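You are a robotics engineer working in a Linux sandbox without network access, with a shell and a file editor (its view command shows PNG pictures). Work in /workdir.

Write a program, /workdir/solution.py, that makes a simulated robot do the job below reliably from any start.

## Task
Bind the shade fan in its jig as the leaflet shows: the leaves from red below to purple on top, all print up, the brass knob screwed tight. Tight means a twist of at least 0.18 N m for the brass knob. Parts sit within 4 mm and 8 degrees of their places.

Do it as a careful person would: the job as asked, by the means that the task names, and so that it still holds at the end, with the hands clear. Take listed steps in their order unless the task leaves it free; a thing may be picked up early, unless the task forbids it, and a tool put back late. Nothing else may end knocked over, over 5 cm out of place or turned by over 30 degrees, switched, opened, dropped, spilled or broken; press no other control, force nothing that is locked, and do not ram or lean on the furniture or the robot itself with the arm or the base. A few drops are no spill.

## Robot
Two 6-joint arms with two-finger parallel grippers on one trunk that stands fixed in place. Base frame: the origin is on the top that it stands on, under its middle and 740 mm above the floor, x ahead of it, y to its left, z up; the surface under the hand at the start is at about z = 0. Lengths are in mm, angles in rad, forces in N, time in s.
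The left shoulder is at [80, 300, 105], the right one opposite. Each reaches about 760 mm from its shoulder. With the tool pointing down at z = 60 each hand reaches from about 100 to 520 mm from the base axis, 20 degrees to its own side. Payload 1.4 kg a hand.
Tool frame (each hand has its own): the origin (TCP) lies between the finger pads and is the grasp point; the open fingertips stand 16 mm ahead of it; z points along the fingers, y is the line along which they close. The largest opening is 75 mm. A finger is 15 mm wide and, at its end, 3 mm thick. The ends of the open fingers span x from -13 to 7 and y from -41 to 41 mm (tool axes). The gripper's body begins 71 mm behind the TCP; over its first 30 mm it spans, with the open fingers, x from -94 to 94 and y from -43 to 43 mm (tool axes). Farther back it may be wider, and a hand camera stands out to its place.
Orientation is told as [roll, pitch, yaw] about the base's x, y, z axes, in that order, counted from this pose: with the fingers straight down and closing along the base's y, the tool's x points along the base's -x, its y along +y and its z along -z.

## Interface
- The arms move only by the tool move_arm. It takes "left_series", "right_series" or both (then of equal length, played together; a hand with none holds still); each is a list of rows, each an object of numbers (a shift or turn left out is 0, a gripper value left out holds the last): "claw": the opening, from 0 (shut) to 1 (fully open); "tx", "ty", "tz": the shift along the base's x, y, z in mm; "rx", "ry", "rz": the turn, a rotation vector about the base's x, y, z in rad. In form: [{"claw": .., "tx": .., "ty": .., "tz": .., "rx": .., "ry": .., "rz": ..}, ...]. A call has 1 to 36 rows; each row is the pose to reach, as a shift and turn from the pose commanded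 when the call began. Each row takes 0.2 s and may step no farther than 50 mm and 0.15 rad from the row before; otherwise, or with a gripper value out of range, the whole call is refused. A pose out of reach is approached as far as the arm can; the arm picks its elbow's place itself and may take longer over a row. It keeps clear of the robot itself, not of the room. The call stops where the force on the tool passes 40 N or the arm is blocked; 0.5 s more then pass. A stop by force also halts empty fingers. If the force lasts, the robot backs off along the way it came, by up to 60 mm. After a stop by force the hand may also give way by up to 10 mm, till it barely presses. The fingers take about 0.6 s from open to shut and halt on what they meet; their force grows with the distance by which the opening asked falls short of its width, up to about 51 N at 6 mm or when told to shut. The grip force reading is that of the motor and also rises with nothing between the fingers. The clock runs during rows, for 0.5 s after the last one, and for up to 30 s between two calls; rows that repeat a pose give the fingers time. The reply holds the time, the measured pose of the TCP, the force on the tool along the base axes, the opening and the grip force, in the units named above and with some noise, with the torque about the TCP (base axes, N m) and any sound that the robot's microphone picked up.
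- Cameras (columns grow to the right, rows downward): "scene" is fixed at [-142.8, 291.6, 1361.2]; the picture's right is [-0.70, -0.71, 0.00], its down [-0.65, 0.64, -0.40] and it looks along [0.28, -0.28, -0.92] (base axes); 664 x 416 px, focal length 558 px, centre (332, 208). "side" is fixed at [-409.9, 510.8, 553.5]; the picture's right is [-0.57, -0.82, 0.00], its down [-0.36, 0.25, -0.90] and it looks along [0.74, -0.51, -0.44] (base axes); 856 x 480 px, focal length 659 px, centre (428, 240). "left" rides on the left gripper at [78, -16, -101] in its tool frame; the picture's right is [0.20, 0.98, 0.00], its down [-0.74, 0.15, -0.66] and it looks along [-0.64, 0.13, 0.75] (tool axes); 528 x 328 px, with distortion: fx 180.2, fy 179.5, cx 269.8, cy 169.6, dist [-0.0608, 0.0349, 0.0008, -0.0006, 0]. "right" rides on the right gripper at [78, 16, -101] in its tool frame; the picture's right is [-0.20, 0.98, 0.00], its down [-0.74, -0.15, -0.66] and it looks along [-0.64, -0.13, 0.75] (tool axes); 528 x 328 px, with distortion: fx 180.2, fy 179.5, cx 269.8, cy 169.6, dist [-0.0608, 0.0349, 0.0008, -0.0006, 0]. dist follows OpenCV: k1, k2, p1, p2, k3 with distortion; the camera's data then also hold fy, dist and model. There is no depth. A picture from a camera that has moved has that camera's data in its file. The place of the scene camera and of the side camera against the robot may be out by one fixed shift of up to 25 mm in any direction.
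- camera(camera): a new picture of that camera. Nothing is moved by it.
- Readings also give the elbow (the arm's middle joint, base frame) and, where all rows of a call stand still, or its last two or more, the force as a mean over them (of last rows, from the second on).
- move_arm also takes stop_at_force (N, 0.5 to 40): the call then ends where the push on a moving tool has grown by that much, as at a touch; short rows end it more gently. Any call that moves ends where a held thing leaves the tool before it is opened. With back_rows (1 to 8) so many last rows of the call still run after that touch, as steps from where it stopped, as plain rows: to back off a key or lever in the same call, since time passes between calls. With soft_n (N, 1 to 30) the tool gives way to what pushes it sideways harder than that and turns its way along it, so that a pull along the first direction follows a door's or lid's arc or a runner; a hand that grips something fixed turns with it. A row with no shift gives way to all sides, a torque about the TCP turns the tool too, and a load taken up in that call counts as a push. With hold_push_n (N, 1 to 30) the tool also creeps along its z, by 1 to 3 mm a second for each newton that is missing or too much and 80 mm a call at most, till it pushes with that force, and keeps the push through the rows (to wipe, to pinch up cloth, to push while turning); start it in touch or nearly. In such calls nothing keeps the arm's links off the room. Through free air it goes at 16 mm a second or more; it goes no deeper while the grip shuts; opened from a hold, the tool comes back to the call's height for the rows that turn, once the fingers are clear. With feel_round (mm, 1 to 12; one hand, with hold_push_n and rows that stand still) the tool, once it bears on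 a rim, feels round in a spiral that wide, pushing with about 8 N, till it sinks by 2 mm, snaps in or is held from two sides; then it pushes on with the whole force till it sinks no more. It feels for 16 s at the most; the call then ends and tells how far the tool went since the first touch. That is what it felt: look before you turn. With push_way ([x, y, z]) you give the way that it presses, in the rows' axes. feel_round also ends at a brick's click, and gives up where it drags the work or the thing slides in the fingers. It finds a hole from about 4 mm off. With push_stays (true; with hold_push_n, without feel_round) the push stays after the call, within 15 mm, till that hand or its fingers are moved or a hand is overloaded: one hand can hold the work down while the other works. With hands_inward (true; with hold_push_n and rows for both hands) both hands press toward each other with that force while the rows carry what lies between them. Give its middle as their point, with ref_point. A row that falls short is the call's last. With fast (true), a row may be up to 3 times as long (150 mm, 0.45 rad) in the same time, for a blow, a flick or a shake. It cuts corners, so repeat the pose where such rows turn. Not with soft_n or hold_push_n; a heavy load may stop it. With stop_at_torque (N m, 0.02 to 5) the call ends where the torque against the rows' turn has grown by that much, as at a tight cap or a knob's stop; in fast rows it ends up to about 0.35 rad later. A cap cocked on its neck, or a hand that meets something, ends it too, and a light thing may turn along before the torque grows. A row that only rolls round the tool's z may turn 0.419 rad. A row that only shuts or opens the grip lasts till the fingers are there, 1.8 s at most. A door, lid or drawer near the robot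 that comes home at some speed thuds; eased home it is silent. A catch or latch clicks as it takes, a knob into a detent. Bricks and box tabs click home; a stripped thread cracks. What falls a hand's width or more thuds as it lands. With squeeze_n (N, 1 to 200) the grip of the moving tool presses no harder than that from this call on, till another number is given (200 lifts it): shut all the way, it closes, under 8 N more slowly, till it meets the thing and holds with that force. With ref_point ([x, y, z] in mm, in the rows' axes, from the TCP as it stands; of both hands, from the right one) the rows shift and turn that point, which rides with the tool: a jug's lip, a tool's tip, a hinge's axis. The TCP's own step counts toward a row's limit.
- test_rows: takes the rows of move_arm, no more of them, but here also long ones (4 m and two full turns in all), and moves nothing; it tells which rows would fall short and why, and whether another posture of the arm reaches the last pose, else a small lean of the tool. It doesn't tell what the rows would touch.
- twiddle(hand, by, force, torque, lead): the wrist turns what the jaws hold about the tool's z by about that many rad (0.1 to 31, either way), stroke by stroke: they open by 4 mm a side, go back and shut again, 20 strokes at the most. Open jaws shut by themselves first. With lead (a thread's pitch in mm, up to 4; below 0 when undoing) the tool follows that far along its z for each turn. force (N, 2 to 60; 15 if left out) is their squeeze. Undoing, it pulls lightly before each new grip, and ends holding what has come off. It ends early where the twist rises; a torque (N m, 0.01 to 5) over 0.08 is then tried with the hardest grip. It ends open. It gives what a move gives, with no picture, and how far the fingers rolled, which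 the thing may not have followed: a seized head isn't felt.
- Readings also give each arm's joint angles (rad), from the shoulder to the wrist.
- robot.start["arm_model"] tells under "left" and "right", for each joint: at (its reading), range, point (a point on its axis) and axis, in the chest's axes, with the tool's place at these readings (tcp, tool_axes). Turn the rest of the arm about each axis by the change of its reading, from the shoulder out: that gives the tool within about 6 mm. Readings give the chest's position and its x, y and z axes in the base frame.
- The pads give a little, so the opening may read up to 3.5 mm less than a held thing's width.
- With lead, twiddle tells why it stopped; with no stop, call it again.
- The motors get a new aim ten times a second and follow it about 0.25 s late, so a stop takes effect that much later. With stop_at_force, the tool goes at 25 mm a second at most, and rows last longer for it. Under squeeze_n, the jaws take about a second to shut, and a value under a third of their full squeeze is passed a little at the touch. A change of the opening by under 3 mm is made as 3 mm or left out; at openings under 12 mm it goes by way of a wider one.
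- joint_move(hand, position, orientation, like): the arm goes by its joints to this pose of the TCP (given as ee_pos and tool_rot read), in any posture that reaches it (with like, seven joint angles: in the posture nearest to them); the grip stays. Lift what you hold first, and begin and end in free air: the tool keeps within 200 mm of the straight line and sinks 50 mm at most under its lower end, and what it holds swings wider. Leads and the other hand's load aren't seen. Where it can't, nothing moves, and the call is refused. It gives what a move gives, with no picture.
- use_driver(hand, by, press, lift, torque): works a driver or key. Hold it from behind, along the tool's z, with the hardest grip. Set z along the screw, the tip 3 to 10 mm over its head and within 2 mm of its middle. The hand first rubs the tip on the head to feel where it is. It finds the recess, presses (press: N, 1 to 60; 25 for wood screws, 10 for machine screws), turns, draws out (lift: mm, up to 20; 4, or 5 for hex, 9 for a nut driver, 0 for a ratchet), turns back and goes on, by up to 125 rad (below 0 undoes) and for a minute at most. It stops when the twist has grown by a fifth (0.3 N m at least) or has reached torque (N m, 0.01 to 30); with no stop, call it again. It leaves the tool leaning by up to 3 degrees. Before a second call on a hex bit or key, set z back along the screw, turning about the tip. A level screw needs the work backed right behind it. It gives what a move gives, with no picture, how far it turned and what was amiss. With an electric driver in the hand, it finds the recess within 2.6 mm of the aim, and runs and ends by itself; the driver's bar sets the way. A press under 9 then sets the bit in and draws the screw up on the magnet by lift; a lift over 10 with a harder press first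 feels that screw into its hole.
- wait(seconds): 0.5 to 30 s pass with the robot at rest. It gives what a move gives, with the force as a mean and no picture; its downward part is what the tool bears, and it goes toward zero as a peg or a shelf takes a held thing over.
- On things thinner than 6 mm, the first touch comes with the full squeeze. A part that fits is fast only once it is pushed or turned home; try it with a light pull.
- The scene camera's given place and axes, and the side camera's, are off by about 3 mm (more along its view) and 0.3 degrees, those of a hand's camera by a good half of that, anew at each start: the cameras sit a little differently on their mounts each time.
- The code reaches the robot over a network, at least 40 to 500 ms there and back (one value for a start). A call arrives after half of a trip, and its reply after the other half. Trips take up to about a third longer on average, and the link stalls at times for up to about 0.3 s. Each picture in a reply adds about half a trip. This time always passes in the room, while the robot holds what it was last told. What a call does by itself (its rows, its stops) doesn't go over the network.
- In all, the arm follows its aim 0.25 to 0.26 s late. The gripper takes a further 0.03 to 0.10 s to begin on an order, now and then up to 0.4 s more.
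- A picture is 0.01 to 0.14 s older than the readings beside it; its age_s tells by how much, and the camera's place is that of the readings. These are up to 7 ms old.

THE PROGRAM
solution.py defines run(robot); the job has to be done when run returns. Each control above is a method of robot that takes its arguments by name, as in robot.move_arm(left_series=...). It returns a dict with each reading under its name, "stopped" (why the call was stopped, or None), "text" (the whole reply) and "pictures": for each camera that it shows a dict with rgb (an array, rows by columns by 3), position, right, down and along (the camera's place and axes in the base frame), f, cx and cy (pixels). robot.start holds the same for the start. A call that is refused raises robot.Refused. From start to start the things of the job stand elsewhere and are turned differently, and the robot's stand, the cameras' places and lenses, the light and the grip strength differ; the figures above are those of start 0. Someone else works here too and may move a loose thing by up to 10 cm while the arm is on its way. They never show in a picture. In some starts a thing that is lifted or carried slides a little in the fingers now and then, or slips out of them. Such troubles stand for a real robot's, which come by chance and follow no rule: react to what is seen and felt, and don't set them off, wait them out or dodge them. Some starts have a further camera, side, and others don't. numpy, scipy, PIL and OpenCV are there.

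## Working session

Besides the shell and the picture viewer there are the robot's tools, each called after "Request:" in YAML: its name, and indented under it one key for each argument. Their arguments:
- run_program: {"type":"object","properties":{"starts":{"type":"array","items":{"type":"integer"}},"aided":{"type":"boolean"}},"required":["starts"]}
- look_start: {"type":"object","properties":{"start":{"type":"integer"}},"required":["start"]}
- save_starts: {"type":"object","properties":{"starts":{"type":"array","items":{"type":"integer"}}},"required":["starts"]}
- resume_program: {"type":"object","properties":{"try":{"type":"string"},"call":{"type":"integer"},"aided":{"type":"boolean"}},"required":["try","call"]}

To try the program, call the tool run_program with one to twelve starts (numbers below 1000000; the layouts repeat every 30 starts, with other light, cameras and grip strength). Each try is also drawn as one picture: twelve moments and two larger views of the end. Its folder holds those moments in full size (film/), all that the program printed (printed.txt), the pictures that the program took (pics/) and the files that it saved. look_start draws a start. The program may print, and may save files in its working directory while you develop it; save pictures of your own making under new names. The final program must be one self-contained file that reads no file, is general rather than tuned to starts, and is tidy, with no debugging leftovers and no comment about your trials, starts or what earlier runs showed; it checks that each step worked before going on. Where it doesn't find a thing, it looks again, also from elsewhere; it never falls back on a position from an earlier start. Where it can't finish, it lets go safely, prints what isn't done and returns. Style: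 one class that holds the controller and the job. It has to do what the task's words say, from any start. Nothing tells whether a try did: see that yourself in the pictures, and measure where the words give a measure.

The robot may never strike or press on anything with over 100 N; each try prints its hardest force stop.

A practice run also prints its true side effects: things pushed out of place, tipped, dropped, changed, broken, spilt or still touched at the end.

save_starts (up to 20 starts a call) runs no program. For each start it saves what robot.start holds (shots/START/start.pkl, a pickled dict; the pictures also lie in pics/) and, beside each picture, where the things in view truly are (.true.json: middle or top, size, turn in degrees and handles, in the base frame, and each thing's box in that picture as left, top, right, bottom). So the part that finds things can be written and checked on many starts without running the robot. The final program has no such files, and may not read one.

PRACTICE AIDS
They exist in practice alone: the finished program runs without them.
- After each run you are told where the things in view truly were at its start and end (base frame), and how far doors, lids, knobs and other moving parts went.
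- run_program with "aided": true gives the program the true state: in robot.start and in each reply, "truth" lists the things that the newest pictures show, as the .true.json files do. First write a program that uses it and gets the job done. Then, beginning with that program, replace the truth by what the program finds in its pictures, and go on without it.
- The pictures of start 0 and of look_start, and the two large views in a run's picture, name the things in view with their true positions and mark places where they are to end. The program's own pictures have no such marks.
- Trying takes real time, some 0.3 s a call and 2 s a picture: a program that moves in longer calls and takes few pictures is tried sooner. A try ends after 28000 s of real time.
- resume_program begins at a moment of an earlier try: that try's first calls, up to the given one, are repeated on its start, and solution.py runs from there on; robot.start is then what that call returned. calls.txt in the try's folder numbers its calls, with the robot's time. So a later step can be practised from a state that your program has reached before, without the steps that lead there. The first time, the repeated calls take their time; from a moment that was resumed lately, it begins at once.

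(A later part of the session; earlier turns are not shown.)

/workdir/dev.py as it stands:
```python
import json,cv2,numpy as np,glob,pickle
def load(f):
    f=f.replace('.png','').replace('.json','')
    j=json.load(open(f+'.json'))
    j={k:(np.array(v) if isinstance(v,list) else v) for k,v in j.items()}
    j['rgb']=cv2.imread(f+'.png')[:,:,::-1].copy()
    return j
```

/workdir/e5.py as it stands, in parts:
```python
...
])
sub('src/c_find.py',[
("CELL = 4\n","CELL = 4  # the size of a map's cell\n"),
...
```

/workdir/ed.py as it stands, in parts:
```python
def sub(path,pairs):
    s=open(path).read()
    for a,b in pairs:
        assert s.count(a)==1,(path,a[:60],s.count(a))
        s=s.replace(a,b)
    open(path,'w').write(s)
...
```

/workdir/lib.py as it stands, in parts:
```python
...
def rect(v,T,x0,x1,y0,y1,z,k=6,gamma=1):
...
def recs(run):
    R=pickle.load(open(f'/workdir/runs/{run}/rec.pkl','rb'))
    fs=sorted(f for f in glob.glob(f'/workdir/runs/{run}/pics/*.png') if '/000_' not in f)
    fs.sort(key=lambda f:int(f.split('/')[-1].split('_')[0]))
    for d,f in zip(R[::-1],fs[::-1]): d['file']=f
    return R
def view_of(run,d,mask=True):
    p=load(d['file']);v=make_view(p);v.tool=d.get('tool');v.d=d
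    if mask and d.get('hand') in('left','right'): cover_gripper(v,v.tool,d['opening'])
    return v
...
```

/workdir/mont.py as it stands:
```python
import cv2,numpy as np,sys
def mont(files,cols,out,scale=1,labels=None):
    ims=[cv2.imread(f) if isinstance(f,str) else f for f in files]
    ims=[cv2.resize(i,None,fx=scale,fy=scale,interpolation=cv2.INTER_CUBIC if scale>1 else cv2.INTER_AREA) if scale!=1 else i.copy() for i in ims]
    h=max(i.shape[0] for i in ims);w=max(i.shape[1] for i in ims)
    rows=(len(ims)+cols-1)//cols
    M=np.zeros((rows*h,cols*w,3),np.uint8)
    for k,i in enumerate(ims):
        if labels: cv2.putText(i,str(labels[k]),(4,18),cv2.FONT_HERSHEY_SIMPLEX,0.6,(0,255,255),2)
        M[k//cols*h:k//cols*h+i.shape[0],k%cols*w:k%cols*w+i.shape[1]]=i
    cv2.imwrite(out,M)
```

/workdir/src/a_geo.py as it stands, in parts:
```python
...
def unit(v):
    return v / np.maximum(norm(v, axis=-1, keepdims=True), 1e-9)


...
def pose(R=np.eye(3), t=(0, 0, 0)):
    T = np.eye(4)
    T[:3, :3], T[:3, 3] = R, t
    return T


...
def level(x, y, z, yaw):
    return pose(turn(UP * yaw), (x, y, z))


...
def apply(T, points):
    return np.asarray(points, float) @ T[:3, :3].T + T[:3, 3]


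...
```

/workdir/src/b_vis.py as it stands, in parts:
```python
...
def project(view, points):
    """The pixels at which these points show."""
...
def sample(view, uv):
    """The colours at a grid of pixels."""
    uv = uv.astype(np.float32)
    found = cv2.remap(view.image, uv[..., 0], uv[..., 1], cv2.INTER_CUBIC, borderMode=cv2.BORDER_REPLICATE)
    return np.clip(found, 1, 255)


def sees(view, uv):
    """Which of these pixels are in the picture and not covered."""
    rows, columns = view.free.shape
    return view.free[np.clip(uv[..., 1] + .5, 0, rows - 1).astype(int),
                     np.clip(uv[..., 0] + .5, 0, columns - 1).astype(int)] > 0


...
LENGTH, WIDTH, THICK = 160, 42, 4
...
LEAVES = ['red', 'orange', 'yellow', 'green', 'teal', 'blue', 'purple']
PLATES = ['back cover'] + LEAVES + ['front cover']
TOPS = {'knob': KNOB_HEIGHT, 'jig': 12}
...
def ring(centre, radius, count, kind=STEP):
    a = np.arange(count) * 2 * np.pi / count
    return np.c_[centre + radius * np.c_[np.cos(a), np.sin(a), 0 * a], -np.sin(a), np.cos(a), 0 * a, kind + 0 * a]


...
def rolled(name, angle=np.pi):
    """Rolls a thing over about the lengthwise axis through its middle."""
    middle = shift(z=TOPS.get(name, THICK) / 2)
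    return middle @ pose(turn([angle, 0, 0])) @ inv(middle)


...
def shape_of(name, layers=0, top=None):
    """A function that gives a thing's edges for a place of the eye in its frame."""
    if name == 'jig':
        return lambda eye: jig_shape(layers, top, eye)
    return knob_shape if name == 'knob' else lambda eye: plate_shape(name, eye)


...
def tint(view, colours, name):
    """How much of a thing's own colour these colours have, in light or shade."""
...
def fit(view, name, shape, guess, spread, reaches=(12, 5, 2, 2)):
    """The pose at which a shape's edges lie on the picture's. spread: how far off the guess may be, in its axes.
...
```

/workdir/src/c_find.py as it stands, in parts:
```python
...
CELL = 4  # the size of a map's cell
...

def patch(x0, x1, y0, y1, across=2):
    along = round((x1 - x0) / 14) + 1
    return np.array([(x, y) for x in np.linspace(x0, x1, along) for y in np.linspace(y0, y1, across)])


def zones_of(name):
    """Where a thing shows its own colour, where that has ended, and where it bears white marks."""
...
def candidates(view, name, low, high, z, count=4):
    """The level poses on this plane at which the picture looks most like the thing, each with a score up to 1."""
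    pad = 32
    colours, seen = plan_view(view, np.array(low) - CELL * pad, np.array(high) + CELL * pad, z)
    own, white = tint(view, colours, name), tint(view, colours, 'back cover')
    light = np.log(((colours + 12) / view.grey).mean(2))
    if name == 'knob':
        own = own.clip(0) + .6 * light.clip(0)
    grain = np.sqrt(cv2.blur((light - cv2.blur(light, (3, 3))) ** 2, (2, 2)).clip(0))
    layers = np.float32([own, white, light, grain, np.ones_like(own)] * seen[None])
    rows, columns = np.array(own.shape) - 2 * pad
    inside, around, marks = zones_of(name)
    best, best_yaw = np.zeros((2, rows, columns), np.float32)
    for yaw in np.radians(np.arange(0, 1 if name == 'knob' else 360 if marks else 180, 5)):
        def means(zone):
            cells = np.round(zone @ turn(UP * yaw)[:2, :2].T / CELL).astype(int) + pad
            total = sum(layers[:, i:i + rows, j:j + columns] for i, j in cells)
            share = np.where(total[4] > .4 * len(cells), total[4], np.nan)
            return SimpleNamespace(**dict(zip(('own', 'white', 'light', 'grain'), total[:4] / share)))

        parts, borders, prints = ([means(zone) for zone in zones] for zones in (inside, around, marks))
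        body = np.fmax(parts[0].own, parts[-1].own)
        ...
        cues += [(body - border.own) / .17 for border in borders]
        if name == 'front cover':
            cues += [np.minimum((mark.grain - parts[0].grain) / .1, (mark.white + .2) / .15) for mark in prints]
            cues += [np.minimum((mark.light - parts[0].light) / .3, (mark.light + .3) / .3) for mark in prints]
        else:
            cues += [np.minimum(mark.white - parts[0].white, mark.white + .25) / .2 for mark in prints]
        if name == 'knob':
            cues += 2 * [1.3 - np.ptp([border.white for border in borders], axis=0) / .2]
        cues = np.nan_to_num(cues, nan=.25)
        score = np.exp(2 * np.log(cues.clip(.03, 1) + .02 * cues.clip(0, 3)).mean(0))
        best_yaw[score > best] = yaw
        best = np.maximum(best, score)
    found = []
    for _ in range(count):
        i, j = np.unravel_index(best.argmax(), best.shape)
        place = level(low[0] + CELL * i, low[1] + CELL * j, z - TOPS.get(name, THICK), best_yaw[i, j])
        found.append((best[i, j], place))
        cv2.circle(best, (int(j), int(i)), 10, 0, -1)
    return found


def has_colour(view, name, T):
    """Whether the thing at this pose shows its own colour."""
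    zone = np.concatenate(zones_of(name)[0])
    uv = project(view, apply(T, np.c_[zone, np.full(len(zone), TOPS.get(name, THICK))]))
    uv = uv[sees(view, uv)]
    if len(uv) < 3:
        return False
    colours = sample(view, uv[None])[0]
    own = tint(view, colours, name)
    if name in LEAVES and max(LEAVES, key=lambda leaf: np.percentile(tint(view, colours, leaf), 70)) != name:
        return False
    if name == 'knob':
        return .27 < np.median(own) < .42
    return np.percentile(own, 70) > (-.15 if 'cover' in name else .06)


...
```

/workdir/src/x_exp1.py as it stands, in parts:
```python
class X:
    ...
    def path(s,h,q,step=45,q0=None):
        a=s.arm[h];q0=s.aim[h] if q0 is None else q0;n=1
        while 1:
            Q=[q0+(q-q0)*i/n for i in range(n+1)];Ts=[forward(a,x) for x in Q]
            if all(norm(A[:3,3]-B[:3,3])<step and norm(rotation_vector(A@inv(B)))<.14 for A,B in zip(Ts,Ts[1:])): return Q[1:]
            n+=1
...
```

```bash
cd /workdir && cat src/x_run.py src/x_dev.py src/x_flip.py src/x_exp2.py lib.py ed.py; ls runs | tail -40
```

```text
import traceback,copy
_fit=fit;DEV=None
def fit(view,name,shape,guess,spread,reaches=(12,5,2,2)):
    f=_fit(view,name,shape,guess,spread,reaches)
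    if DEV is not None and hasattr(view,'d'):
        view.d['fits'].append(dict(name=name,guess=guess,spread=spread,reaches=reaches,pose=f.pose,score=f.score,share=f.share,uv=getattr(f,'uv',[]),hits=getattr(f,'hits',[])))
        DEV.note('      fit',name,f.pose,'d',inv(guess)@f.pose,'%.0f %.2f %.2f'%(f.score,f.share,getattr(f,'tall',0)))
    return f
STATE=('aims','mounts','hand','parked','places','scene_shift','bare','clutter','layers','top','stroke','post','load','held','tried','bias','barred','margin','sights','turns','tips','rests')
T0=time.time();ABORT=5400;INJECT=.4
class Abort(BaseException): pass
class Dev(FanBinder):
    def __init__(s,robot):
        s.f=open('log.txt','w');s.rec=[];s.n=0;s.truth={};s.events=[];s.states={}
        outer=s
        class R:
            start=robot.start;Refused=robot.Refused
            def __getattr__(_,k):
                def f(**a):
                    outer.n+=1
                    if time.time()-T0>ABORT: raise Abort()
                    r=getattr(robot,k)(**a)
                    if r.get('stopped'): outer.note('STOPPED',k,r['stopped'])
                    if k=='test_rows':
                        x=r.get(outer.hand+' hand would fall short')
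                        if x: outer.note('   short',outer.hand,str(x)[:160])
                    else:
                        x=[l for l in r['text'].split('\n') if not l.startswith(('left_','right_','chest','clock','taken','stopped')) and 'joints allow' not in l]
                        x=[l for l in x if not l.startswith('stops so far')]
                        if x and k!='camera': outer.note('TEXT',k,str(x)[:200])
                    if k=='camera':
                        outer.pic=r['pictures'][a['camera']]
                        outer.seen={t['name'].replace(' shade leaf','').replace('binding ','').replace('brass ',''):t for t in r.get('truth',[])};outer.truth.update(outer.seen)
                    return r
                return f
        if robot.start['clock']>0:
            st=pickle.load(open('/workdir/resume.pkl','rb'))
            s.robot,s.now=R(),robot.start;s.tips=-4;s.rests=[];s.__dict__.update(st)
        else: super().__init__(R())
        g=np.random.default_rng(int(np.asarray(robot.start['pictures'][list(robot.start['pictures'])[0]]['rgb']).sum())) if robot.start['clock']==0 else None
        s.doomed={n:('rise' if g.random()<.25 else 'travel',g.uniform(.25,1)) for n in PLATES+['knob'] if g is not None and g.random()<INJECT*(1.6 if n=='knob' else 1)}
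    def play(s,route,opening=None,**o):
        st=[f.name for f in traceback.extract_stack()]
        if s.load in s.doomed and s.doomed[s.load][0] in st and len(route)>2 and 'let_go' not in st:
            how,part=s.doomed.pop(s.load);k=len(route)-2 if how=='rise' else min(int(part*min(len(route),12)),len(route)-2)
            s.parked.discard(s.hand);rows=s.series(route[:k+2])
            for r in rows[s.hand+'_series'][k:]: r['claw']=(width_of(s.load)+12)/75
            s.now=s.robot.move_arm(**rows);s.aims[s.hand]=route[:k+2][-1].copy()
            super().play([s.aims[s.hand]]*3,0);s.note('INJECTED',s.load,how,k,len(route),s.tool(s.hand))
            raise RuntimeError('injected slip')
        return super().play(route,opening,**o)
    def note(s,*w):
        print(s.n,'%.0f'%s.now['clock'],*[six(x) if getattr(x,'shape',0)==(4,4) else '%.2f'%x if isinstance(x,float) else x for x in w],file=s.f,flush=True)
    def tr(s,name):
        t=s.seen.get(name);return '' if not t else 'TRUE %s %s tilt %s z %s'%(t['centre'],t.get('yaw'),t.get('tilt'),t.get('foot_top_z'))
    def record(s,v,hand):
        v.d=dict(n=s.n,hand=hand,tool=getattr(v,'tool',None),pose=v.pose,opening=s.opening(),q={h:s.joints(h) for h in HANDS},layers=s.layers,load=s.load,held=s.held,fits=[],truth=s.seen,places=dict(s.places))
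        s.rec.append(v.d);return v
    def look(s): return s.record(super().look(),s.hand)
    def overview(s,p=None): return super().overview(p) if p else s.record(super().overview(),'scene')
    def move(s,marks,*a,**k):
        was=marks[-1];super().move(marks,*a,**k);off=s.joints(s.hand)-was
        if abs(off).max()>.025: s.note('   OFF',(off*1e3).round(),'settle' if k.get('settle') else '',[f.name for f in traceback.extract_stack()][-4:-1])
    def explore(s):
        if s.clutter is None:
            super().explore();s.note('PLACES',s.scene_shift[:2,3],{k:tuple(np.round(six(T)[[0,1,5]]).astype(int).tolist()) for k,T in s.places.items()})
    def add(s,name):
        if name=='knob' or PLATES.index(name)>=s.layers: super().add(name)
    def locate(s,name):
        v=super().locate(name);s.note('LOCATED',name,s.hand,s.places[name],s.tr(name));return v
    def plan(s,name):
        g,d=super().plan(name);s.note('PLAN',name,s.hand,g,d);return g,d
    def take(s,name,grip):
        super().take(name,grip);s.note('TOOK',name,s.opening(),inv(grip)@s.held)
    def put_down(s):
        n=s.load;super().put_down();s.note('PUT',n,s.places[n]);s.events.append('put '+n)
    def survey(s,name,grip):
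        super().survey(name,grip);s.note('  post',s.post)
    def watch(s,v=None):
        T=super().watch(v);s.note('  watch',s.load,apply(T,(0,0,0) if s.load=='knob' else HOLE)-s.post,T,'held',s.held,s.now[s.hand+'_ft_force'],s.tr('knob') if s.load=='knob' else '');return T
    def dip(s,depth,point=(0,0,0)):
        super().dip(depth,point);s.note('  DIP',depth,s.now[s.hand+'_ft_force'])
    def survey_stroke(s,g):
        super().survey_stroke(g);s.note('STROKE',len(s.stroke),[T[:3,3]-s.stroke[0][:3,3] for T in s.stroke[::5]])
    def thread(s,g):
        n=s.n;g=super().thread(g);s.note('THREADED',s.load,s.n-n);return g
    def check_plate(s,name,above):
        try: super().check_plate(name,above)
        finally: s.note('CHECK',name,inv(s.places['jig'])@s.places[name],s.tr(name))
    def ease_plate(s):
        s.events.append('ease');super().ease_plate();s.note('EASED')
    def knob_gap(s):
        g=super().knob_gap();s.note('KNOB',float(g),'turns',float(s.turns),s.tr('knob'),s.tr('jig'));return g
    def grip(s,o,**k):
        if s.layers==9 and o and s.opening()<32: s.note('  END',s.now[s.hand+'_moment'],s.now[s.hand+'_ft_force'],s.opening())
        super().grip(o,**k)
    def touch(s,*a):
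        r=super().touch(*a);s.note('  TOUCH',*r[:2],float(r[2]),float(s.tool(s.hand)[2,3]));return r
    def twist(s):
        t=super().twist();s.note('   twist',float(t),'J6',float(s.joints(s.hand)[5]));return t
    def tighten(s,route,enough):
        m=s.now[s.hand+'_moment'];r=super().tighten(route,enough);s.note('TIGHTEN',r,float(enough),s.opening(),float(abs(s.joints(s.hand)-route[0])[5]),m,s.now[s.hand+'_moment']);return r
    def fit_in(s,name):
        s.states[s.n]=copy.deepcopy({k:getattr(s,k) for k in STATE+('arms',)})
        s.note('BEGIN',name)
        try: return super().fit_in(name)
        except Exception as e:
            s.note('TROUBLE',name,repr(e),'@',[f.name for f in traceback.extract_tb(e.__traceback__)][2:]);s.events.append('%s: %s'%(name,str(e)[-22:]));raise
    def recover(s):
        try: super().recover()
        except Exception as e: s.note('TROUBLE recover',repr(e));raise
def run(robot):
    global DEV,T0
    t0=T0=time.time();s=DEV=Dev(robot)
    try: s.run()
    except Abort: print('ABORTED')
    finally:
        pickle.dump(s.rec,open('rec.pkl','wb'));pickle.dump(s.states,open('states.pkl','wb'))
        print('layers',s.layers,'wall %.0f cpu %.0f'%(time.time()-t0,time.process_time()),[e[:40] for e in s.events[:9]],len(s.events))

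import pickle,time
np.set_printoptions(suppress=True,linewidth=220,precision=1)
def six(T): return np.r_[T[:3,3],np.degrees(Rotation.from_matrix(T[:3,:3]).as_euler('xyz'))]
def overlay(view,fits,name=None,scale=2):
    im=view.image[:,:,::-1].astype(np.uint8)
    im=cv2.resize(im,None,fx=scale,fy=scale,interpolation=cv2.INTER_CUBIC)
    for f in fits:
        for p,h in zip(getattr(f,'uv',[]),getattr(f,'hits',[])):
            cv2.circle(im,tuple(np.round(((p+.5)*scale-.5)*8).astype(int)),8,(0,255,0) if h>.3 else (255,0,255),-1,cv2.LINE_AA,3)
    if name: cv2.imwrite(name,im)
    return im

def spoil(s,name,roll=np.pi,hops=2):
    "dev: overturn a thing on purpose"
    s.sights, s.tried, s.rests, s.barred, s.margin = {}, [], [], [], MARGIN
    s.locate(name);F=rolled(name,np.pi);T=s.places[name]
    opts=sorted([(c+s.hindrance(name,h,T@F@g),h,F@g) for h in HANDS for c,g in grips_of(name,np.pi)],key=lambda o:o[0])
    for c,h,g in opts:
        if c<np.inf:
            s.use(h)
            if s.passes(T@g,6): break
    s.travel(T@g@shift(z=-90),opening=75);s.refind(s.look(),name)
    s.take(name,g);s.rise();s.find_load(s.look(),0)
    s.held=F@s.held;s.places[name]=s.places[name]@F
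    s.put_down();s.look()
    for k in range(hops):
        s.hover(s.places[name][:3,3],[]);s.look();s.note('SPOILT',name,s.tr(name))
    s.places[name]=level(*s.places[name][:2,3],0,0)

def run(robot):
    global DEV,T0
    t0=T0=time.time();s=DEV=Dev(robot);s.doomed={}
    try:
        s.explore()
        for n in ['front cover','knob']+[LEAVES[int(robot.start['left_ee_pos'][0]*10+k*3)%7] for k in (0,1)]:
            try: spoil(s,n)
            except Exception as e:
                s.note('TROUBLE',n,repr(e),[f.name for f in traceback.extract_tb(e.__traceback__)]);print(n,repr(e))
                try: s.recover()
                except Exception as e: print('rec',repr(e))
        s.park()
    finally:
        pickle.dump(s.rec,open('rec.pkl','wb'))
import pickle,glob,os
for _f in('a_geo','b_vis','c_find','x_dev'): exec(open(f'/workdir/src/{_f}.py').read())
from mont import mont
def rec(run): return {v.n:v for v in pickle.load(open(glob.glob(f'/workdir/runs/{run}/rec.pkl')[0],'rb'))}
def rect(v,T,x0,x1,y0,y1,z,k=6,gamma=1):
    X,Y=np.meshgrid(np.arange(x0,x1,1/k),np.arange(y1,y0,-1/k))
    im=sample(v,project(v,apply(T,np.stack([X,Y,0*X+z],-1))))
    im=(255*(im/255)**gamma).astype(np.uint8)[:,:,::-1].copy()
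    for x in range(int(x0)//10*10+10,int(x1),10):
        cv2.line(im,(int((x-x0)*k),0),(int((x-x0)*k),6 if x else 14),(255,0,0))
    for y in range(int(y0)//10*10+10,int(y1),10):
        cv2.line(im,(0,int((y1-y)*k)),(6 if y else 14,int((y1-y)*k)),(255,0,0))
    return im
if os.path.exists('/workdir/v/a.png'): os.remove('/workdir/v/a.png')
from dev import load
def recs(run):
    R=pickle.load(open(f'/workdir/runs/{run}/rec.pkl','rb'))
    fs=sorted(f for f in glob.glob(f'/workdir/runs/{run}/pics/*.png') if '/000_' not in f)
    fs.sort(key=lambda f:int(f.split('/')[-1].split('_')[0]))
    for d,f in zip(R[::-1],fs[::-1]): d['file']=f
    return R
def view_of(run,d,mask=True):
    p=load(d['file']);v=make_view(p);v.tool=d.get('tool');v.d=d
    if mask and d.get('hand') in('left','right'): cover_gripper(v,v.tool,d['opening'])
    return v
def show(run,ns,box=(150,0,400,230),cols=4,scale=1.6,dots=True,gamma=.8):
    D={d['n']:d for d in recs(run)};ims=[]
    for n in ns:
        v=view_of(run,D[n]);v.image=255*(v.image/255)**gamma
        im=overlay(v,[SimpleNamespace(**f) for f in D[n]['fits']] if dots else [],scale=scale)
        ims.append(im[int(box[1]*scale):int(box[3]*scale),int(box[0]*scale):int(box[2]*scale)])
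    mont(ims,cols,'/workdir/v/a.png',labels=ns)

def nm(t): return {'binding jig':'jig','brass knob':'knob'}.get(t['name'],t['name'].replace(' shade leaf',''))
NAMES=['jig','back cover','red','orange','yellow','green','teal','blue','purple','front cover','knob']
def sub(path,pairs):
    s=open(path).read()
    for a,b in pairs:
        assert s.count(a)==1,(path,a[:60],s.count(a))
        s=s.replace(a,b)
    open(path,'w').write(s)
def between(path,a,b,new):
    s=open(path).read();i=s.index(a);j=s.index(b,i) if b else len(s)
    open(path,'w').write(s[:i]+new+s[j:])
027_start19
028_start24
028_start25
028_start27
028_start28
028_start3
028_start30
028_start34
028_start35
028_start37
028_start39
028_start50
028_start59
029_start1001
029_start1012
029_start1023
029_start1034
029_start1045
029_start1056
029_start1067
029_start1078
029_start1089
029_start1100
029_start1111
029_start1122
030_start2010
030_start2012
030_start2014
030_start2015
030_start2017
030_start2018
030_start2020
030_start2023
030_start2025
030_start2026
030_start2028
030_start2029
031_start2100
031_start2109
031_start2113
```

```bash
cd /workdir && grep -h "SPOILT" runs/031_*/log.txt | cut -c1-170; for r in 031_start2100 031_start2109 031_start2113; do echo $r; grep -c . runs/$r/log.txt; done; python3 - <<'E'
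exec(open('lib.py').read())
R=recs('031_start2100')
print(R[-1]['truth'].keys()); 
for k,t in list(R[-1]['truth'].items())[:3]: print(t)
E
```

```text
39 105 SPOILT front cover TRUE [327.0, -528.0, 2.0] -149.0 tilt 180 z [0.0, 4.0]
42 108 SPOILT front cover TRUE [327.0, -528.0, 2.0] -149.0 tilt 180 z [0.0, 4.0]
86 197 SPOILT blue TRUE [192.0, -539.0, 2.0] -162.0 tilt 180 z [0.0, 4.0]
89 200 SPOILT blue TRUE [192.0, -539.0, 2.0] -162.0 tilt 180 z [0.0, 4.0]
118 246 SPOILT orange TRUE [222.0, -20.0, 2.0] -178.0 tilt 180 z [0.0, 4.0]
121 249 SPOILT orange TRUE [222.0, -20.0, 2.0] -178.0 tilt 180 z [0.0, 4.0]
40 96 SPOILT front cover TRUE [136.0, -103.0, 2.0] 27.0 tilt 180 z [0.0, 4.0]
43 98 SPOILT front cover TRUE [136.0, -103.0, 2.0] 27.0 tilt 180 z [0.0, 4.0]
124 209 SPOILT knob TRUE [205.0, -28.0, 7.0] 8.0 tilt 180 z [0.0, 13.0]
127 211 SPOILT knob TRUE [205.0, -28.0, 7.0] 8.0 tilt 180 z [0.0, 13.0]
158 263 SPOILT purple TRUE [94.0, 544.0, 2.0] 147.0 tilt 180 z [0.0, 4.0]
161 266 SPOILT purple TRUE [94.0, 544.0, 2.0] 147.0 tilt 180 z [0.0, 4.0]
190 304 SPOILT yellow TRUE [358.0, -42.0, 2.0] 14.0 tilt 180 z [0.0, 4.0]
194 317 SPOILT yellow TRUE [358.0, -42.0, 2.0] 14.0 tilt 180 z [0.0, 4.0]
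68 156 SPOILT knob TRUE [220.0, 150.0, 7.0] 25.0 tilt 180 z [0.0, 13.0]
71 161 SPOILT knob TRUE [220.0, 150.0, 7.0] 25.0 tilt 180 z [0.0, 13.0]
116 268 SPOILT blue TRUE [259.0, -120.0, 12.0] 122.0 tilt 173 z [0.0, 24.0]
119 272 SPOILT blue TRUE [259.0, -120.0, 12.0] 122.0 tilt 173 z [0.0, 24.0]
031_start2100
129
031_start2109
646
031_start2113
424
dict_keys(['jig', 'back cover', 'red', 'orange', 'yellow', 'green', 'teal', 'blue', 'purple', 'front cover', 'knob', 'leaf rest', 'cover rest', 'leaflet'])
{'name': 'binding jig', 'centre': [237.0, -124.0, 32.0], 'size': [215.0, 85.0, 64.0], 'yaw': 168.0, 'tilt': 0, 'foot_top_z': [0.0, 64.0]}
{'name': 'back cover', 'centre': [452.0, -86.0, 36.0], 'size': [160.0, 42.0, 45.0], 'yaw': -94.0, 'tilt': 0, 'foot_top_z': [14.0, 59.0]}
{'name': 'red shade leaf', 'centre': [352.0, 118.0, 16.0], 'size': [160.0, 42.0, 4.0], 'yaw': -93.0, 'tilt': 0, 'foot_top_z': [14.0, 18.0]}
```

```bash
cd /workdir && cat > f1.py <<'E'
exec(open('lib.py').read())
import sys
S=[]
for run in sorted(os.path.basename(p) for p in glob.glob('runs/028_*')+glob.glob('runs/030_*')+glob.glob('runs/031_*')):
    for d in recs(run):
        if d['hand']=='scene' or 'file' not in d: continue
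        best={}
        for f in d['fits']:
            n=f['name']
            if n in PLATES[1:]+['knob'] and n!=d['load'] and f['share']>.5 and (n not in best or f['score']>best[n]['score']): best[n]=f
        for n,f in best.items():
            t=d['truth'].get(n)
            if t and norm(np.array(t['centre'][:2])-f['pose'][:2,3])<45:
                S.append(dict(run=run,n=d['n'],name=n,T=f['pose'],share=f['share'],tilt=t['tilt'],file=d['file'],tool=d['tool'],opening=d['opening'],hand=d['hand'],z=t['foot_top_z']))
pickle.dump(S,open('faces.pkl','wb'))
import collections
print(len(S),collections.Counter((s['name'] if s['name'] not in LEAVES else 'leaf',int(round(s['tilt']/45))*45) for s in S))
E
python3 f1.py
```

```text
1738 Counter({('leaf', 0): 1078, ('knob', 0): 493, ('front cover', 0): 159, ('leaf', 45): 4, ('front cover', 45): 4})
```

```bash
cd /workdir && cat > f2.py <<'E'
exec(open('lib.py').read())
S=[]
for run in ['031_start2100','031_start2109','031_start2113','030_start2014','030_start2023']:
    for d in recs(run):
        if d['hand']=='scene' or 'file' not in d: continue
        for n,t in d['truth'].items():
            if n in PLATES+['knob'] and t['tilt']>60 and n!=d['load']:
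                S.append(dict(run=run,n=d['n'],name=n,t=t,tilt=t['tilt'],file=d['file'],tool=d['tool'],opening=d['opening'],hand=d['hand'],dist=norm(d['tool'][:2,3]-t['centre'][:2])))
S=[s for s in S if s['dist']<110]
pickle.dump(S,open('flips.pkl','wb'))
for s in S: print(s['run'],s['n'],s['name'],s['t']['centre'],s['t']['yaw'],s['tilt'],int(s['dist']),int(s['tool'][2,3]))
E
python3 f2.py
```

```text
031_start2100 36 front cover [327.0, -528.0, 2.0] -149.0 180 4 150
031_start2100 39 front cover [327.0, -528.0, 2.0] -149.0 180 57 132
031_start2100 42 front cover [327.0, -528.0, 2.0] -149.0 180 50 133
031_start2100 78 front cover [327.0, -528.0, 2.0] -149.0 180 98 174
031_start2100 83 blue [192.0, -539.0, 2.0] -162.0 180 39 153
031_start2100 83 front cover [327.0, -528.0, 2.0] -149.0 180 98 153
031_start2100 86 blue [192.0, -539.0, 2.0] -162.0 180 17 134
031_start2100 89 blue [192.0, -539.0, 2.0] -162.0 180 12 134
031_start2100 95 front cover [327.0, -528.0, 2.0] -149.0 180 76 133
031_start2100 115 orange [222.0, -20.0, 2.0] -178.0 180 30 148
031_start2100 118 orange [222.0, -20.0, 2.0] -178.0 180 27 137
031_start2100 121 orange [222.0, -20.0, 2.0] -178.0 180 19 133
031_start2109 35 front cover [136.0, -103.0, 2.0] 27.0 180 83 178
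031_start2109 40 front cover [136.0, -103.0, 2.0] 27.0 180 40 135
031_start2109 43 front cover [136.0, -103.0, 2.0] 27.0 180 39 134
031_start2109 116 front cover [136.0, -103.0, 2.0] 27.0 180 108 129
031_start2109 121 front cover [136.0, -103.0, 2.0] 27.0 180 106 129
031_start2109 121 knob [205.0, -28.0, 7.0] 8.0 180 14 129
031_start2109 124 front cover [136.0, -103.0, 2.0] 27.0 180 96 133
031_start2109 124 knob [205.0, -28.0, 7.0] 8.0 180 8 133
031_start2109 127 front cover [136.0, -103.0, 2.0] 27.0 180 99 134
031_start2109 127 knob [205.0, -28.0, 7.0] 8.0 180 2 134
031_start2109 155 purple [94.0, 544.0, 2.0] 147.0 180 39 151
031_start2109 158 purple [94.0, 544.0, 2.0] 147.0 180 14 136
031_start2109 161 purple [94.0, 544.0, 2.0] 147.0 180 9 135
031_start2109 187 yellow [358.0, -42.0, 2.0] 14.0 180 29 146
031_start2109 190 yellow [358.0, -42.0, 2.0] 14.0 180 62 136
031_start2109 190 knob [205.0, -28.0, 7.0] 8.0 180 107 136
031_start2109 194 yellow [358.0, -42.0, 2.0] 14.0 180 44 137
031_start2113 64 knob [220.0, 150.0, 7.0] 25.0 180 25 123
031_start2113 68 knob [220.0, 150.0, 7.0] 25.0 180 34 134
031_start2113 71 knob [220.0, 150.0, 7.0] 25.0 180 23 135
031_start2113 112 blue [259.0, -120.0, 12.0] 122.0 173 34 127
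031_start2113 116 blue [259.0, -120.0, 12.0] 122.0 173 69 136
031_start2113 119 blue [259.0, -120.0, 12.0] 122.0 173 70 136
030_start2014 738 front cover [208.0, 102.0, 16.0] -79.0 180 34 135
030_start2014 755 front cover [208.0, 102.0, 16.0] -79.0 180 44 135
030_start2014 761 front cover [208.0, 102.0, 16.0] -79.0 180 49 134
030_start2014 764 front cover [208.0, 102.0, 16.0] -79.0 180 105 135
030_start2023 626 knob [154.0, 200.0, 14.0] 59.0 90 48 136
030_start2023 633 knob [154.0, 200.0, 14.0] 59.0 90 38 136
```

```bash
cd /workdir && cat > f3.py <<'E'
exec(open('lib.py').read())
S=pickle.load(open('flips.pkl','rb'))
pick=[('031_start2109',124,'knob'),('031_start2109',127,'knob'),('031_start2113',68,'knob'),('031_start2113',71,'knob'),('030_start2023',626,'knob'),('030_start2023',633,'knob')]
ims=[]
def crop(s,c,r=26,k=5):
    v=view_of(s['run'],s);uv=project(v,np.array(c,float)[None])[0]
    return v,uv
for s in S:
    if (s['run'],s['n'],s['name']) in pick:
        v=view_of(s['run'],s);uv=project(v,np.array(s['t']['centre'],float)[None])[0].astype(int)
        im=cv2.copyMakeBorder(v.image[:,:,::-1].astype(np.uint8),40,40,40,40,0)[uv[1]+10:uv[1]+70,uv[0]+10:uv[0]+70]
        ims.append(cv2.resize(im,None,fx=4,fy=4,interpolation=cv2.INTER_CUBIC))
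U=[s for s in pickle.load(open('faces.pkl','rb')) if s['name']=='knob' and s['tool'][2,3]-s['T'][2,3]>90]
for s in U[::len(U)//6][:6]:
    v=view_of(s['run'],s);uv=project(v,s['T'][None,:3,3])[0].astype(int)
    im=cv2.copyMakeBorder(v.image[:,:,::-1].astype(np.uint8),40,40,40,40,0)[uv[1]+10:uv[1]+70,uv[0]+10:uv[0]+70]
    ims.append(cv2.resize(im,None,fx=4,fy=4,interpolation=cv2.INTER_CUBIC))
mont(ims,6,'v/a.png')
E
python3 f3.py
```

```text
(no output)
```

View /workdir/v/a.png

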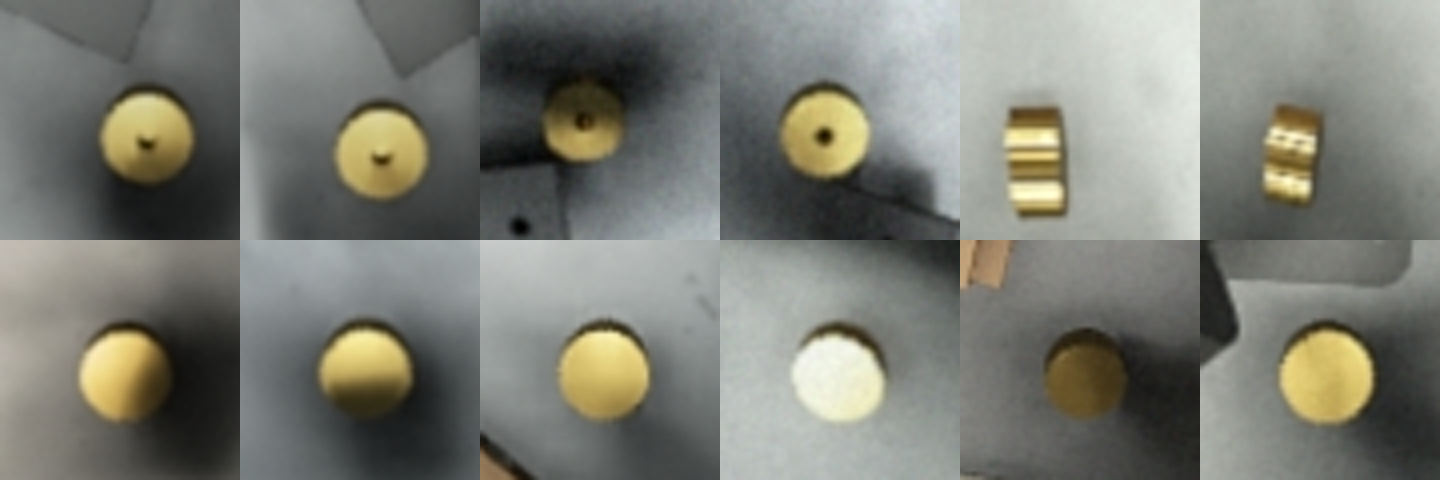

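```bash
cd /workdir && cat > f4.py <<'E'
exec(open('lib.py').read())
def on_face(view,name,T,zone):
    uv = project(view, apply(T, np.c_[zone, np.full(len(zone), TOPS.get(name, THICK))]))
    return sample(view, uv[None])[0], sees(view, uv)
def grid(x0,x1,y,step=3):
    return np.mgrid[x0:x1+.1:step,-y:y+.1:step].reshape(2,-1).T
def feat(v,name,T):
    eye=apply(inv(T),v.pose[:3,3])
    if eye[2]<0: T=T@rolled(name);eye=apply(inv(T),v.pose[:3,3])
    el=(eye[2]-TOPS.get(name,THICK))/norm(eye)
    if name=='knob':
        a,sa=on_face(v,name,T,grid(-3,3,3,1));b,sb=on_face(v,name,T,ring(np.zeros(3),7.5,16)[:,:2])
        return el,min(sa.mean(),sb.mean()),(a.mean(1).min()+12)/(b.mean(1).min()+12)
    if name=='front cover':
        a,sa=on_face(v,name,T,grid(-16,52,9,1.5))
        L=np.log(a.mean(1)+12).reshape(-1,13)
        # ridge
        r=(L-cv2.blur(L,(5,5)))
        r=r.reshape(-1)[sa]
        return el,sa.mean(),(r.std() if len(r)>10 else np.nan)
    a,sa=on_face(v,name,T,grid(-45,-30,15));b,sb=on_face(v,name,T,np.r_[grid(-58,-55,12),grid(-18,-12,12)])
    if sa.sum()<5 or sb.sum()<5: return el,0,np.nan
    return el,min(sa.mean(),sb.mean()),np.median(tint(v,a[sa],name))/max(.02,np.median(tint(v,b[sb],name)))
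if __name__=='__main__':
    S=pickle.load(open('faces.pkl','rb'))
    for s in S: s['f']=feat(view_of(s['run'],s),s['name'],s['T'])
    pickle.dump(S,open('faces.pkl','wb'))
    for g,ns in (('leaf',LEAVES),('front',['front cover']),('knob',['knob'])):
        A=np.array([s['f']+(s['share'],) for s in S if s['name'] in ns])
        ok=(A[:,1]>.6)&(A[:,3]>.6)
        print(g,len(A),ok.sum(),'el',np.percentile(A[:,0],[0,5,50]).round(2).tolist(),'feat',np.nanpercentile(A[ok,2],[0,1,5,50,95,99,100]).round(2).tolist())
    F=pickle.load(open('flips.pkl','rb'))
    for s in F:
        if s['tilt']<150: continue
        v=view_of(s['run'],s);t=s['t'];name=s['name'];best=None
        for yaw in (0,180):
            T=level(*t['centre'][:2],t['centre'][2]-TOPS.get(name,THICK)/2,np.radians(t['yaw']+yaw))@rolled(name)
            f=fit(v,name,shape_of(name),T,(.08,.07,.08,9,9,8),(16,6,2,2));f=fit(v,name,shape_of(name),f.pose,(.08,.05,.04,4,4,4),(6,2,2))
            if not best or f.score>best.score: best=f
        s['T']=best.pose
        print(s['run'][-4:],s['n'],name,'share %.2f count %d'%(best.share,best.count),np.round(feat(v,name,best.pose),2).tolist(),has_colour(v,name,best.pose))
    pickle.dump(F,open('flips.pkl','wb'))
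E
python3 f4.py
```

```text
leaf 1082 1071 el [0.44, 0.67, 0.88] feat [-0.39, -0.22, -0.18, -0.05, 0.04, 0.06, 0.13]
front 163 140 el [0.45, 0.65, 0.86] feat [0.1, 0.13, 0.17, 0.29, 0.44, 0.5, 0.51]
knob 493 492 el [0.45, 0.74, 0.77] feat [0.94, 0.96, 1.0, 1.14, 1.5, 1.64, 2.9]
2100 36 front cover share 0.81 count 84 [0.94, 1.0, 0.01] True
2100 39 front cover share 0.83 count 150 [0.9, 1.0, 0.02] True
2100 42 front cover share 0.88 count 160 [0.93, 1.0, 0.02] True
2100 78 front cover share 0.41 count 42 [0.85, 0.64, 0.06] True
2100 83 blue share 0.92 count 87 [0.98, 1.0, 0.98] True
2100 83 front cover share 0.84 count 101 [0.86, 0.54, 0.01] True
2100 86 blue share 0.90 count 163 [0.92, 1.0, 1.02] True
2100 89 blue share 0.89 count 161 [0.92, 1.0, 0.98] True
2100 95 front cover share 0.58 count 20 [0.9, 0.0, nan] False
2100 115 orange share 0.85 count 85 [0.98, 1.0, 0.89] True
2100 118 orange share 0.90 count 163 [0.9, 1.0, 0.6] True
2100 121 orange share 0.90 count 163 [0.93, 1.0, 0.82] True
2109 35 front cover share 0.00 count 0 [0.59, 0.0, nan] False
2109 40 front cover share 0.90 count 113 [0.96, 1.0, 0.02] True
2109 43 front cover share 0.94 count 107 [0.96, 1.0, 0.02] True
2109 116 front cover share 0.90 count 109 [0.89, 0.34, 0.01] True
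2109 121 front cover share 0.90 count 118 [0.88, 0.02, nan] True
2109 121 knob share 0.95 count 38 [0.94, 1.0, 0.98] False
2109 124 front cover share 0.82 count 63 [0.98, 0.69, 0.01] True
2109 124 knob share 0.96 count 50 [0.91, 1.0, 0.44] True
2109 127 front cover share 0.90 count 93 [0.94, 1.0, 0.02] True
2109 127 knob share 0.97 count 48 [0.91, 1.0, 0.38] True
2109 155 purple share 0.86 count 67 [0.98, 0.0, nan] True
2109 158 purple share 0.80 count 146 [0.91, 1.0, 1.03] True
2109 161 purple share 0.84 count 152 [0.92, 1.0, 1.02] True
2109 187 yellow share 0.84 count 68 [0.97, 0.0, nan] True
2109 190 yellow share 0.88 count 160 [0.8, 1.0, 1.0] True
2109 190 knob share 0.94 count 40 [0.9, 1.0, 0.17] False
2109 194 yellow share 0.90 count 163 [0.86, 1.0, 1.05] True
2113 64 knob share 0.95 count 38 [0.94, 1.0, 0.21] False
2113 68 knob share 0.77 count 45 [0.85, 1.0, 0.59] True
2113 71 knob share 0.95 count 50 [0.9, 1.0, 0.19] True
2113 112 blue share 0.82 count 124 [0.59, 1.0, 1.0] True
2113 116 blue share 0.85 count 130 [0.82, 1.0, 1.01] True
2113 119 blue share 0.87 count 150 [0.82, 1.0, 1.03] True
2014 738 front cover share 0.78 count 128 [0.89, 1.0, 0.01] True
2014 755 front cover share 0.82 count 148 [0.9, 1.0, 0.03] True
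2014 761 front cover share 0.80 count 104 [0.93, 1.0, 0.03] True
2014 764 front cover share 0.70 count 120 [0.8, 0.99, 0.01] True
```

```bash
cd /workdir && cat > e7.py <<'E'
from ed import *
sub('src/c_find.py',[
("""    \"\"\"The level poses on this plane at which the picture looks most like the thing, each with a score up to 1.\"\"\"
""","""    \"\"\"The level poses on this plane at which the picture looks most like the thing, each with a score up to 1.

    For a printed thing, as many follow at which it may lie with its print down.\"\"\"
"""),
("""    best, best_yaw = np.zeros((2, rows, columns), np.float32)
""","""    best, best_yaw = np.zeros((2, 1 + bool(marks), rows, columns), np.float32)
"""),
("""        cues = np.nan_to_num(cues, nan=.25)
        score = np.exp(2 * np.log(cues.clip(.03, 1) + .02 * cues.clip(0, 3)).mean(0))
""","""        cues = np.nan_to_num(cues, nan=.25)
        cues = np.log(cues.clip(.03, 1) + .02 * cues.clip(0, 3))
        score = np.exp(2 * np.array([cues.mean(0), cues[:len(parts + borders)].mean(0)]))[:len(best)]
"""),
("""    for _ in range(count):
        i, j = np.unravel_index(best.argmax(), best.shape)
        place = level(low[0] + CELL * i, low[1] + CELL * j, z - TOPS.get(name, THICK), best_yaw[i, j])
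        found.append((best[i, j], place))
        cv2.circle(best, (int(j), int(i)), 10, 0, -1)
    return found
""","""    for scores, yaws in zip(best, best_yaw):
        for _ in range(count):
            i, j = np.unravel_index(scores.argmax(), scores.shape)
            place = level(low[0] + CELL * i, low[1] + CELL * j, z - TOPS.get(name, THICK), yaws[i, j])
            found.append((scores[i, j], place))
            cv2.circle(scores, (int(j), int(i)), 10, 0, -1)
    return found


def colours_on(view, name, T, zone):
    \"\"\"The colours at these places of a thing's top, and which of them are seen.\"\"\"
    uv = project(view, apply(T, np.c_[zone, np.full(len(zone), TOPS.get(name, THICK))]))
    return sample(view, uv[None])[0], sees(view, uv)


def top_first(view, name, T):
    \"\"\"This pose, rolled over if need be so that the thing's top is the face that the camera sees.\"\"\"
    return T if apply(inv(T), view.pose[:3, 3])[2] > 0 else T @ rolled(name)


def shows_top(view, name, T):
    \"\"\"Whether the top at this pose looks like one: a plate's is printed, the knob's has no hole. None if unsure.\"\"\"
    if name == 'knob':
        zones = patch(-3, 3, -3, 3, 7, 1), ring(np.zeros(3), 7.5, 16)[:, :2]
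    elif name == 'front cover':
        zones = patch(22, 52, -9, 9, 13, 1.5), patch(22, 52, 0, 0, 1)
    else:
        zones = patch(-45, -30, -15, 15, 11, 3), np.r_[patch(-57, -57, -12, 12, 9), patch(-15, -15, -12, 12, 9)]
    (marked, seen), (beside, seen_too) = (colours_on(view, name, T, zone) for zone in zones)
    if min(seen.mean(), seen_too.mean()) < .7 or unit(apply(inv(T), view.pose[:3, 3]))[2] < .4:
        return None
    if name == 'knob':
        return bool(marked[seen].mean(1).min() + 12 > .75 * (beside[seen_too].mean(1).min() + 12))
    if name == 'front cover':
        light = np.log(marked.mean(1) + 12).reshape(-1, 13)
        return bool((light - cv2.blur(light, (5, 5))).ravel()[seen].std() > .06)
    return bool(np.median(tint(view, marked[seen], name)) < .35 * np.median(tint(view, beside[seen_too], name)))


def faced(view, name, T):
    \"\"\"This pose, turned end for end or rolled over if the face that the camera sees tells so.\"\"\"
    if name in ('jig', 'back cover'):
        return T
    ends = [top_first(view, name, T) @ level(0, 0, 0, yaw) for yaw in (0, np.pi)]
    tops = [shows_top(view, name, end) for end in ends]
    if True in tops:
        return ends[tops.index(True)]
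    return T if tops[0] is None else ends[0] @ rolled(name)
"""),
("""def patch(x0, x1, y0, y1, across=2):
    along = round((x1 - x0) / 14) + 1
""","""def patch(x0, x1, y0, y1, across=2, step=14):
    along = round((x1 - x0) / step) + 1
"""),
("""    zone = np.concatenate(zones_of(name)[0])
    uv = project(view, apply(T, np.c_[zone, np.full(len(zone), TOPS.get(name, THICK))]))
    uv = uv[sees(view, uv)]
    if len(uv) < 3:
        return False
    colours = sample(view, uv[None])[0]
""","""    colours, seen = colours_on(view, name, top_first(view, name, T), np.concatenate(zones_of(name)[0]))
    colours = colours[seen]
    if len(colours) < 3:
        return False
"""),
])
E
python3 e7.py && cat > f5.py <<'E'
exec(open('lib.py').read())
import collections
S=pickle.load(open('faces.pkl','rb'))
C=collections.Counter()
for s in S:
    v=view_of(s['run'],s);T=s['T'];n=s['name']
    ends=[top_first(v,n,T)@level(0,0,0,y) for y in (0,np.pi)];tops=tuple(shows_top(v,n,e) for e in ends)
    same=np.allclose(faced(v,n,T),T)
    C[(n if n not in LEAVES else 'leaf',tops,same)]+=1
    if not same: print(s['run'],s['n'],n,'%.2f'%s['share'],tops,s['tilt'])
for k in sorted(C,key=str): print(k,C[k])
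C=collections.Counter()
for s in pickle.load(open('flips.pkl','rb')):
    if 'T' in s:
        v=view_of(s['run'],s);T=s['T'];n=s['name']
        ends=[top_first(v,n,T)@level(0,0,0,y) for y in (0,np.pi)];tops=tuple(shows_top(v,n,e) for e in ends)
        C[(n if n not in LEAVES else 'leaf',tops)]+=1
print(C)
E
python3 f5.py
```

```text
028_start25 413 front cover 0.69 (None, True) 0
028_start25 456 front cover 0.72 (None, True) 0
028_start28 493 front cover 0.81 (None, True) 0
028_start28 540 front cover 0.79 (None, True) 0
028_start34 521 front cover 0.83 (None, True) 0
028_start35 443 front cover 0.82 (None, True) 0
028_start35 501 front cover 0.73 (None, True) 0
028_start37 543 front cover 0.83 (None, True) 0
028_start59 374 front cover 0.78 (None, True) 0
030_start2012 1048 front cover 0.77 (None, True) 0
030_start2015 361 front cover 0.78 (None, True) 0
030_start2015 441 front cover 0.76 (None, True) 0
030_start2015 491 front cover 0.80 (None, True) 0
030_start2017 792 front cover 0.74 (None, True) 0
030_start2018 490 front cover 0.80 (None, True) 0
030_start2023 537 front cover 0.82 (None, True) 24
030_start2028 868 front cover 0.78 (None, True) 0
031_start2100 17 front cover 0.87 (None, True) 0
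031_start2113 9 front cover 0.84 (None, True) 0
031_start2113 17 front cover 0.82 (None, True) 0
('front cover', (None, False), True) 1
('front cover', (None, True), False) 20
('front cover', (True, False), True) 3
('front cover', (True, None), True) 2
('front cover', (True, True), True) 137
('knob', (True, True), True) 493
('leaf', (None, False), True) 4
('leaf', (True, False), True) 944
('leaf', (True, None), True) 134
Counter({('leaf', (False, False)): 10, ('front cover', (False, False)): 7, ('knob', (False, False)): 6, ('front cover', (False, None)): 5, ('leaf', (False, None)): 3, ('front cover', (None, False)): 3, ('front cover', (None, None)): 2, ('leaf', (None, False)): 2, ('knob', (True, True)): 1})
```

```bash
cd /workdir && cat > f6.py <<'E'
exec(open('lib.py').read())
S=[s for s in pickle.load(open('faces.pkl','rb')) if s['name']=='front cover' and s['share']>.85]
ims=[rect(view_of(s['run'],s),s['T'],-90,90,-28,28,4,k=4) for s in S[::len(S)//4][:4]]
mont(ims,2,'v/a.png')
E
python3 f6.py
```

```text
(no output)
```

View /workdir/v/a.png

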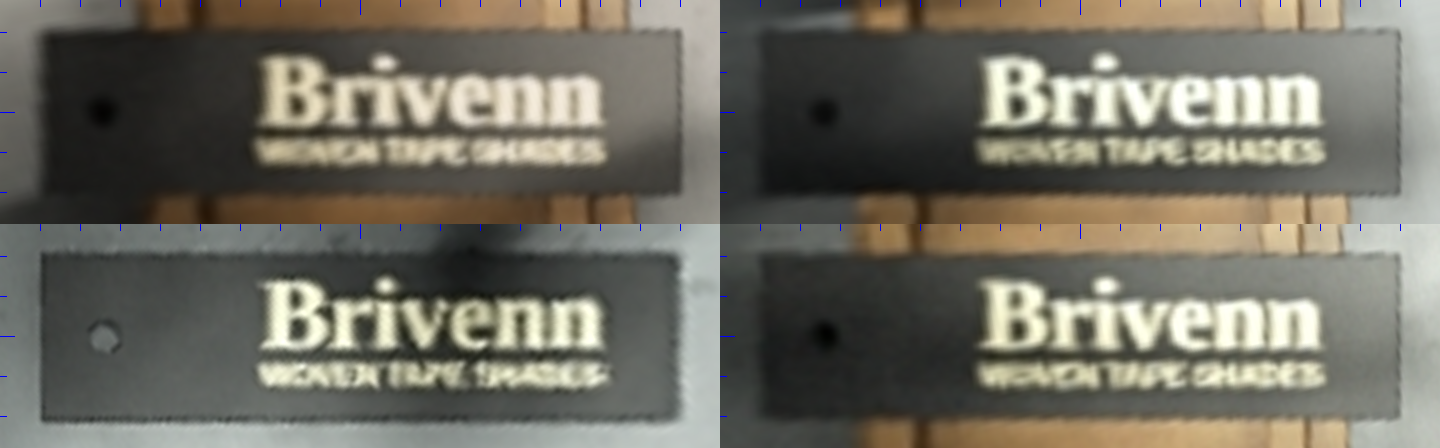

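```bash
cd /workdir && python3 - <<'E'
from ed import *
sub('src/c_find.py',[("patch(22, 52, -9, 9, 13, 1.5), patch(22, 52, 0, 0, 1)","patch(36, 54, -9, 9, 13, 1.5), patch(36, 54, 0, 0, 1)")])
E
python3 f5.py; cat > f7.py <<'E'
exec(open('lib.py').read())
def g(v,T):
    m,seen=colours_on(v,'front cover',T,patch(36,54,-9,9,13,1.5))
    if seen.mean()<.7: return np.nan
    light = np.log(m.mean(1) + 12).reshape(-1, 13)
    return (light - cv2.blur(light, (5, 5))).ravel()[seen].std()
A=[]
for s in pickle.load(open('faces.pkl','rb')):
    if s['name']=='front cover':
        v=view_of(s['run'],s);A.append([g(v,s['T']),g(v,s['T']@level(0,0,0,np.pi))])
print(np.nanpercentile(A,[0,2,10,50,90,98,100],axis=0).T.round(3).tolist())
A=[]
for s in pickle.load(open('flips.pkl','rb')):
    if s['name']=='front cover' and 'T' in s:
        v=view_of(s['run'],s);T=top_first(v,'front cover',s['T']);A+=[g(v,T),g(v,T@level(0,0,0,np.pi))]
print(np.sort(A).round(3).tolist())
E
python3 f7.py
```

```text
('front cover', (None, False), True) 21
('front cover', (True, False), True) 135
('front cover', (True, None), True) 2
('front cover', (True, True), True) 5
('knob', (True, True), True) 493
('leaf', (None, False), True) 4
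('leaf', (True, False), True) 944
('leaf', (True, None), True) 134
Counter({('leaf', (False, False)): 10, ('front cover', (False, False)): 7, ('knob', (False, False)): 6, ('front cover', (False, None)): 5, ('leaf', (False, None)): 3, ('front cover', (None, False)): 3, ('front cover', (None, None)): 2, ('leaf', (None, False)): 2, ('knob', (True, True)): 1})
[[0.073, 0.112, 0.139, 0.216, 0.376, 0.475, 0.568], [0.008, 0.01, 0.013, 0.026, 0.044, 0.061, 0.099]]
[0.007, 0.007, 0.007, 0.008, 0.009, 0.009, 0.012, 0.012, 0.013, 0.015, 0.016, 0.017, 0.017, 0.018, 0.019, 0.025, 0.028, 0.029, 0.03, 0.031, 0.039, 0.042, 0.054, nan, nan, nan, nan, nan, nan, nan, nan, nan, nan, nan]
```

```bash
cd /workdir && cat > f7.py <<'E'
exec(open('lib.py').read())
def g(v,T):
    m,seen=colours_on(v,'front cover',T,patch(36,54,-3,6,4,1.5));b,sb=colours_on(v,'front cover',T,patch(36,54,-17,15,2,3))
    if min(seen.mean(),sb.mean())<.7: return np.nan
    return (np.percentile(m[seen].mean(1),80)+12)/(np.percentile(b[sb].mean(1),80)+12)
A=[]
for s in pickle.load(open('faces.pkl','rb')):
    if s['name']=='front cover':
        v=view_of(s['run'],s);A.append([g(v,s['T']),g(v,s['T']@level(0,0,0,np.pi))])
print(np.nanpercentile(A,[0,2,10,50,90,98,100],axis=0).T.round(2).tolist())
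A=[]
for s in pickle.load(open('flips.pkl','rb')):
    if s['name']=='front cover' and 'T' in s:
        v=view_of(s['run'],s);T=top_first(v,'front cover',s['T']);A+=[g(v,T),g(v,T@level(0,0,0,np.pi))]
print(np.sort(A).round(2).tolist())
E
python3 f7.py
```

```text
[[1.43, 1.48, 1.64, 1.89, 2.94, 3.31, 4.38], [0.61, 0.73, 0.83, 0.97, 1.07, 1.15, 1.33]]
[0.68, 0.73, 0.77, 0.83, 0.87, 0.87, 0.92, 0.93, 0.96, 0.96, 0.97, 0.98, 1.0, 1.0, 1.0, 1.0, 1.0, 1.02, 1.02, 1.03, 1.07, 1.07, 1.23, nan, nan, nan, nan, nan, nan, nan, nan, nan, nan, nan]
```

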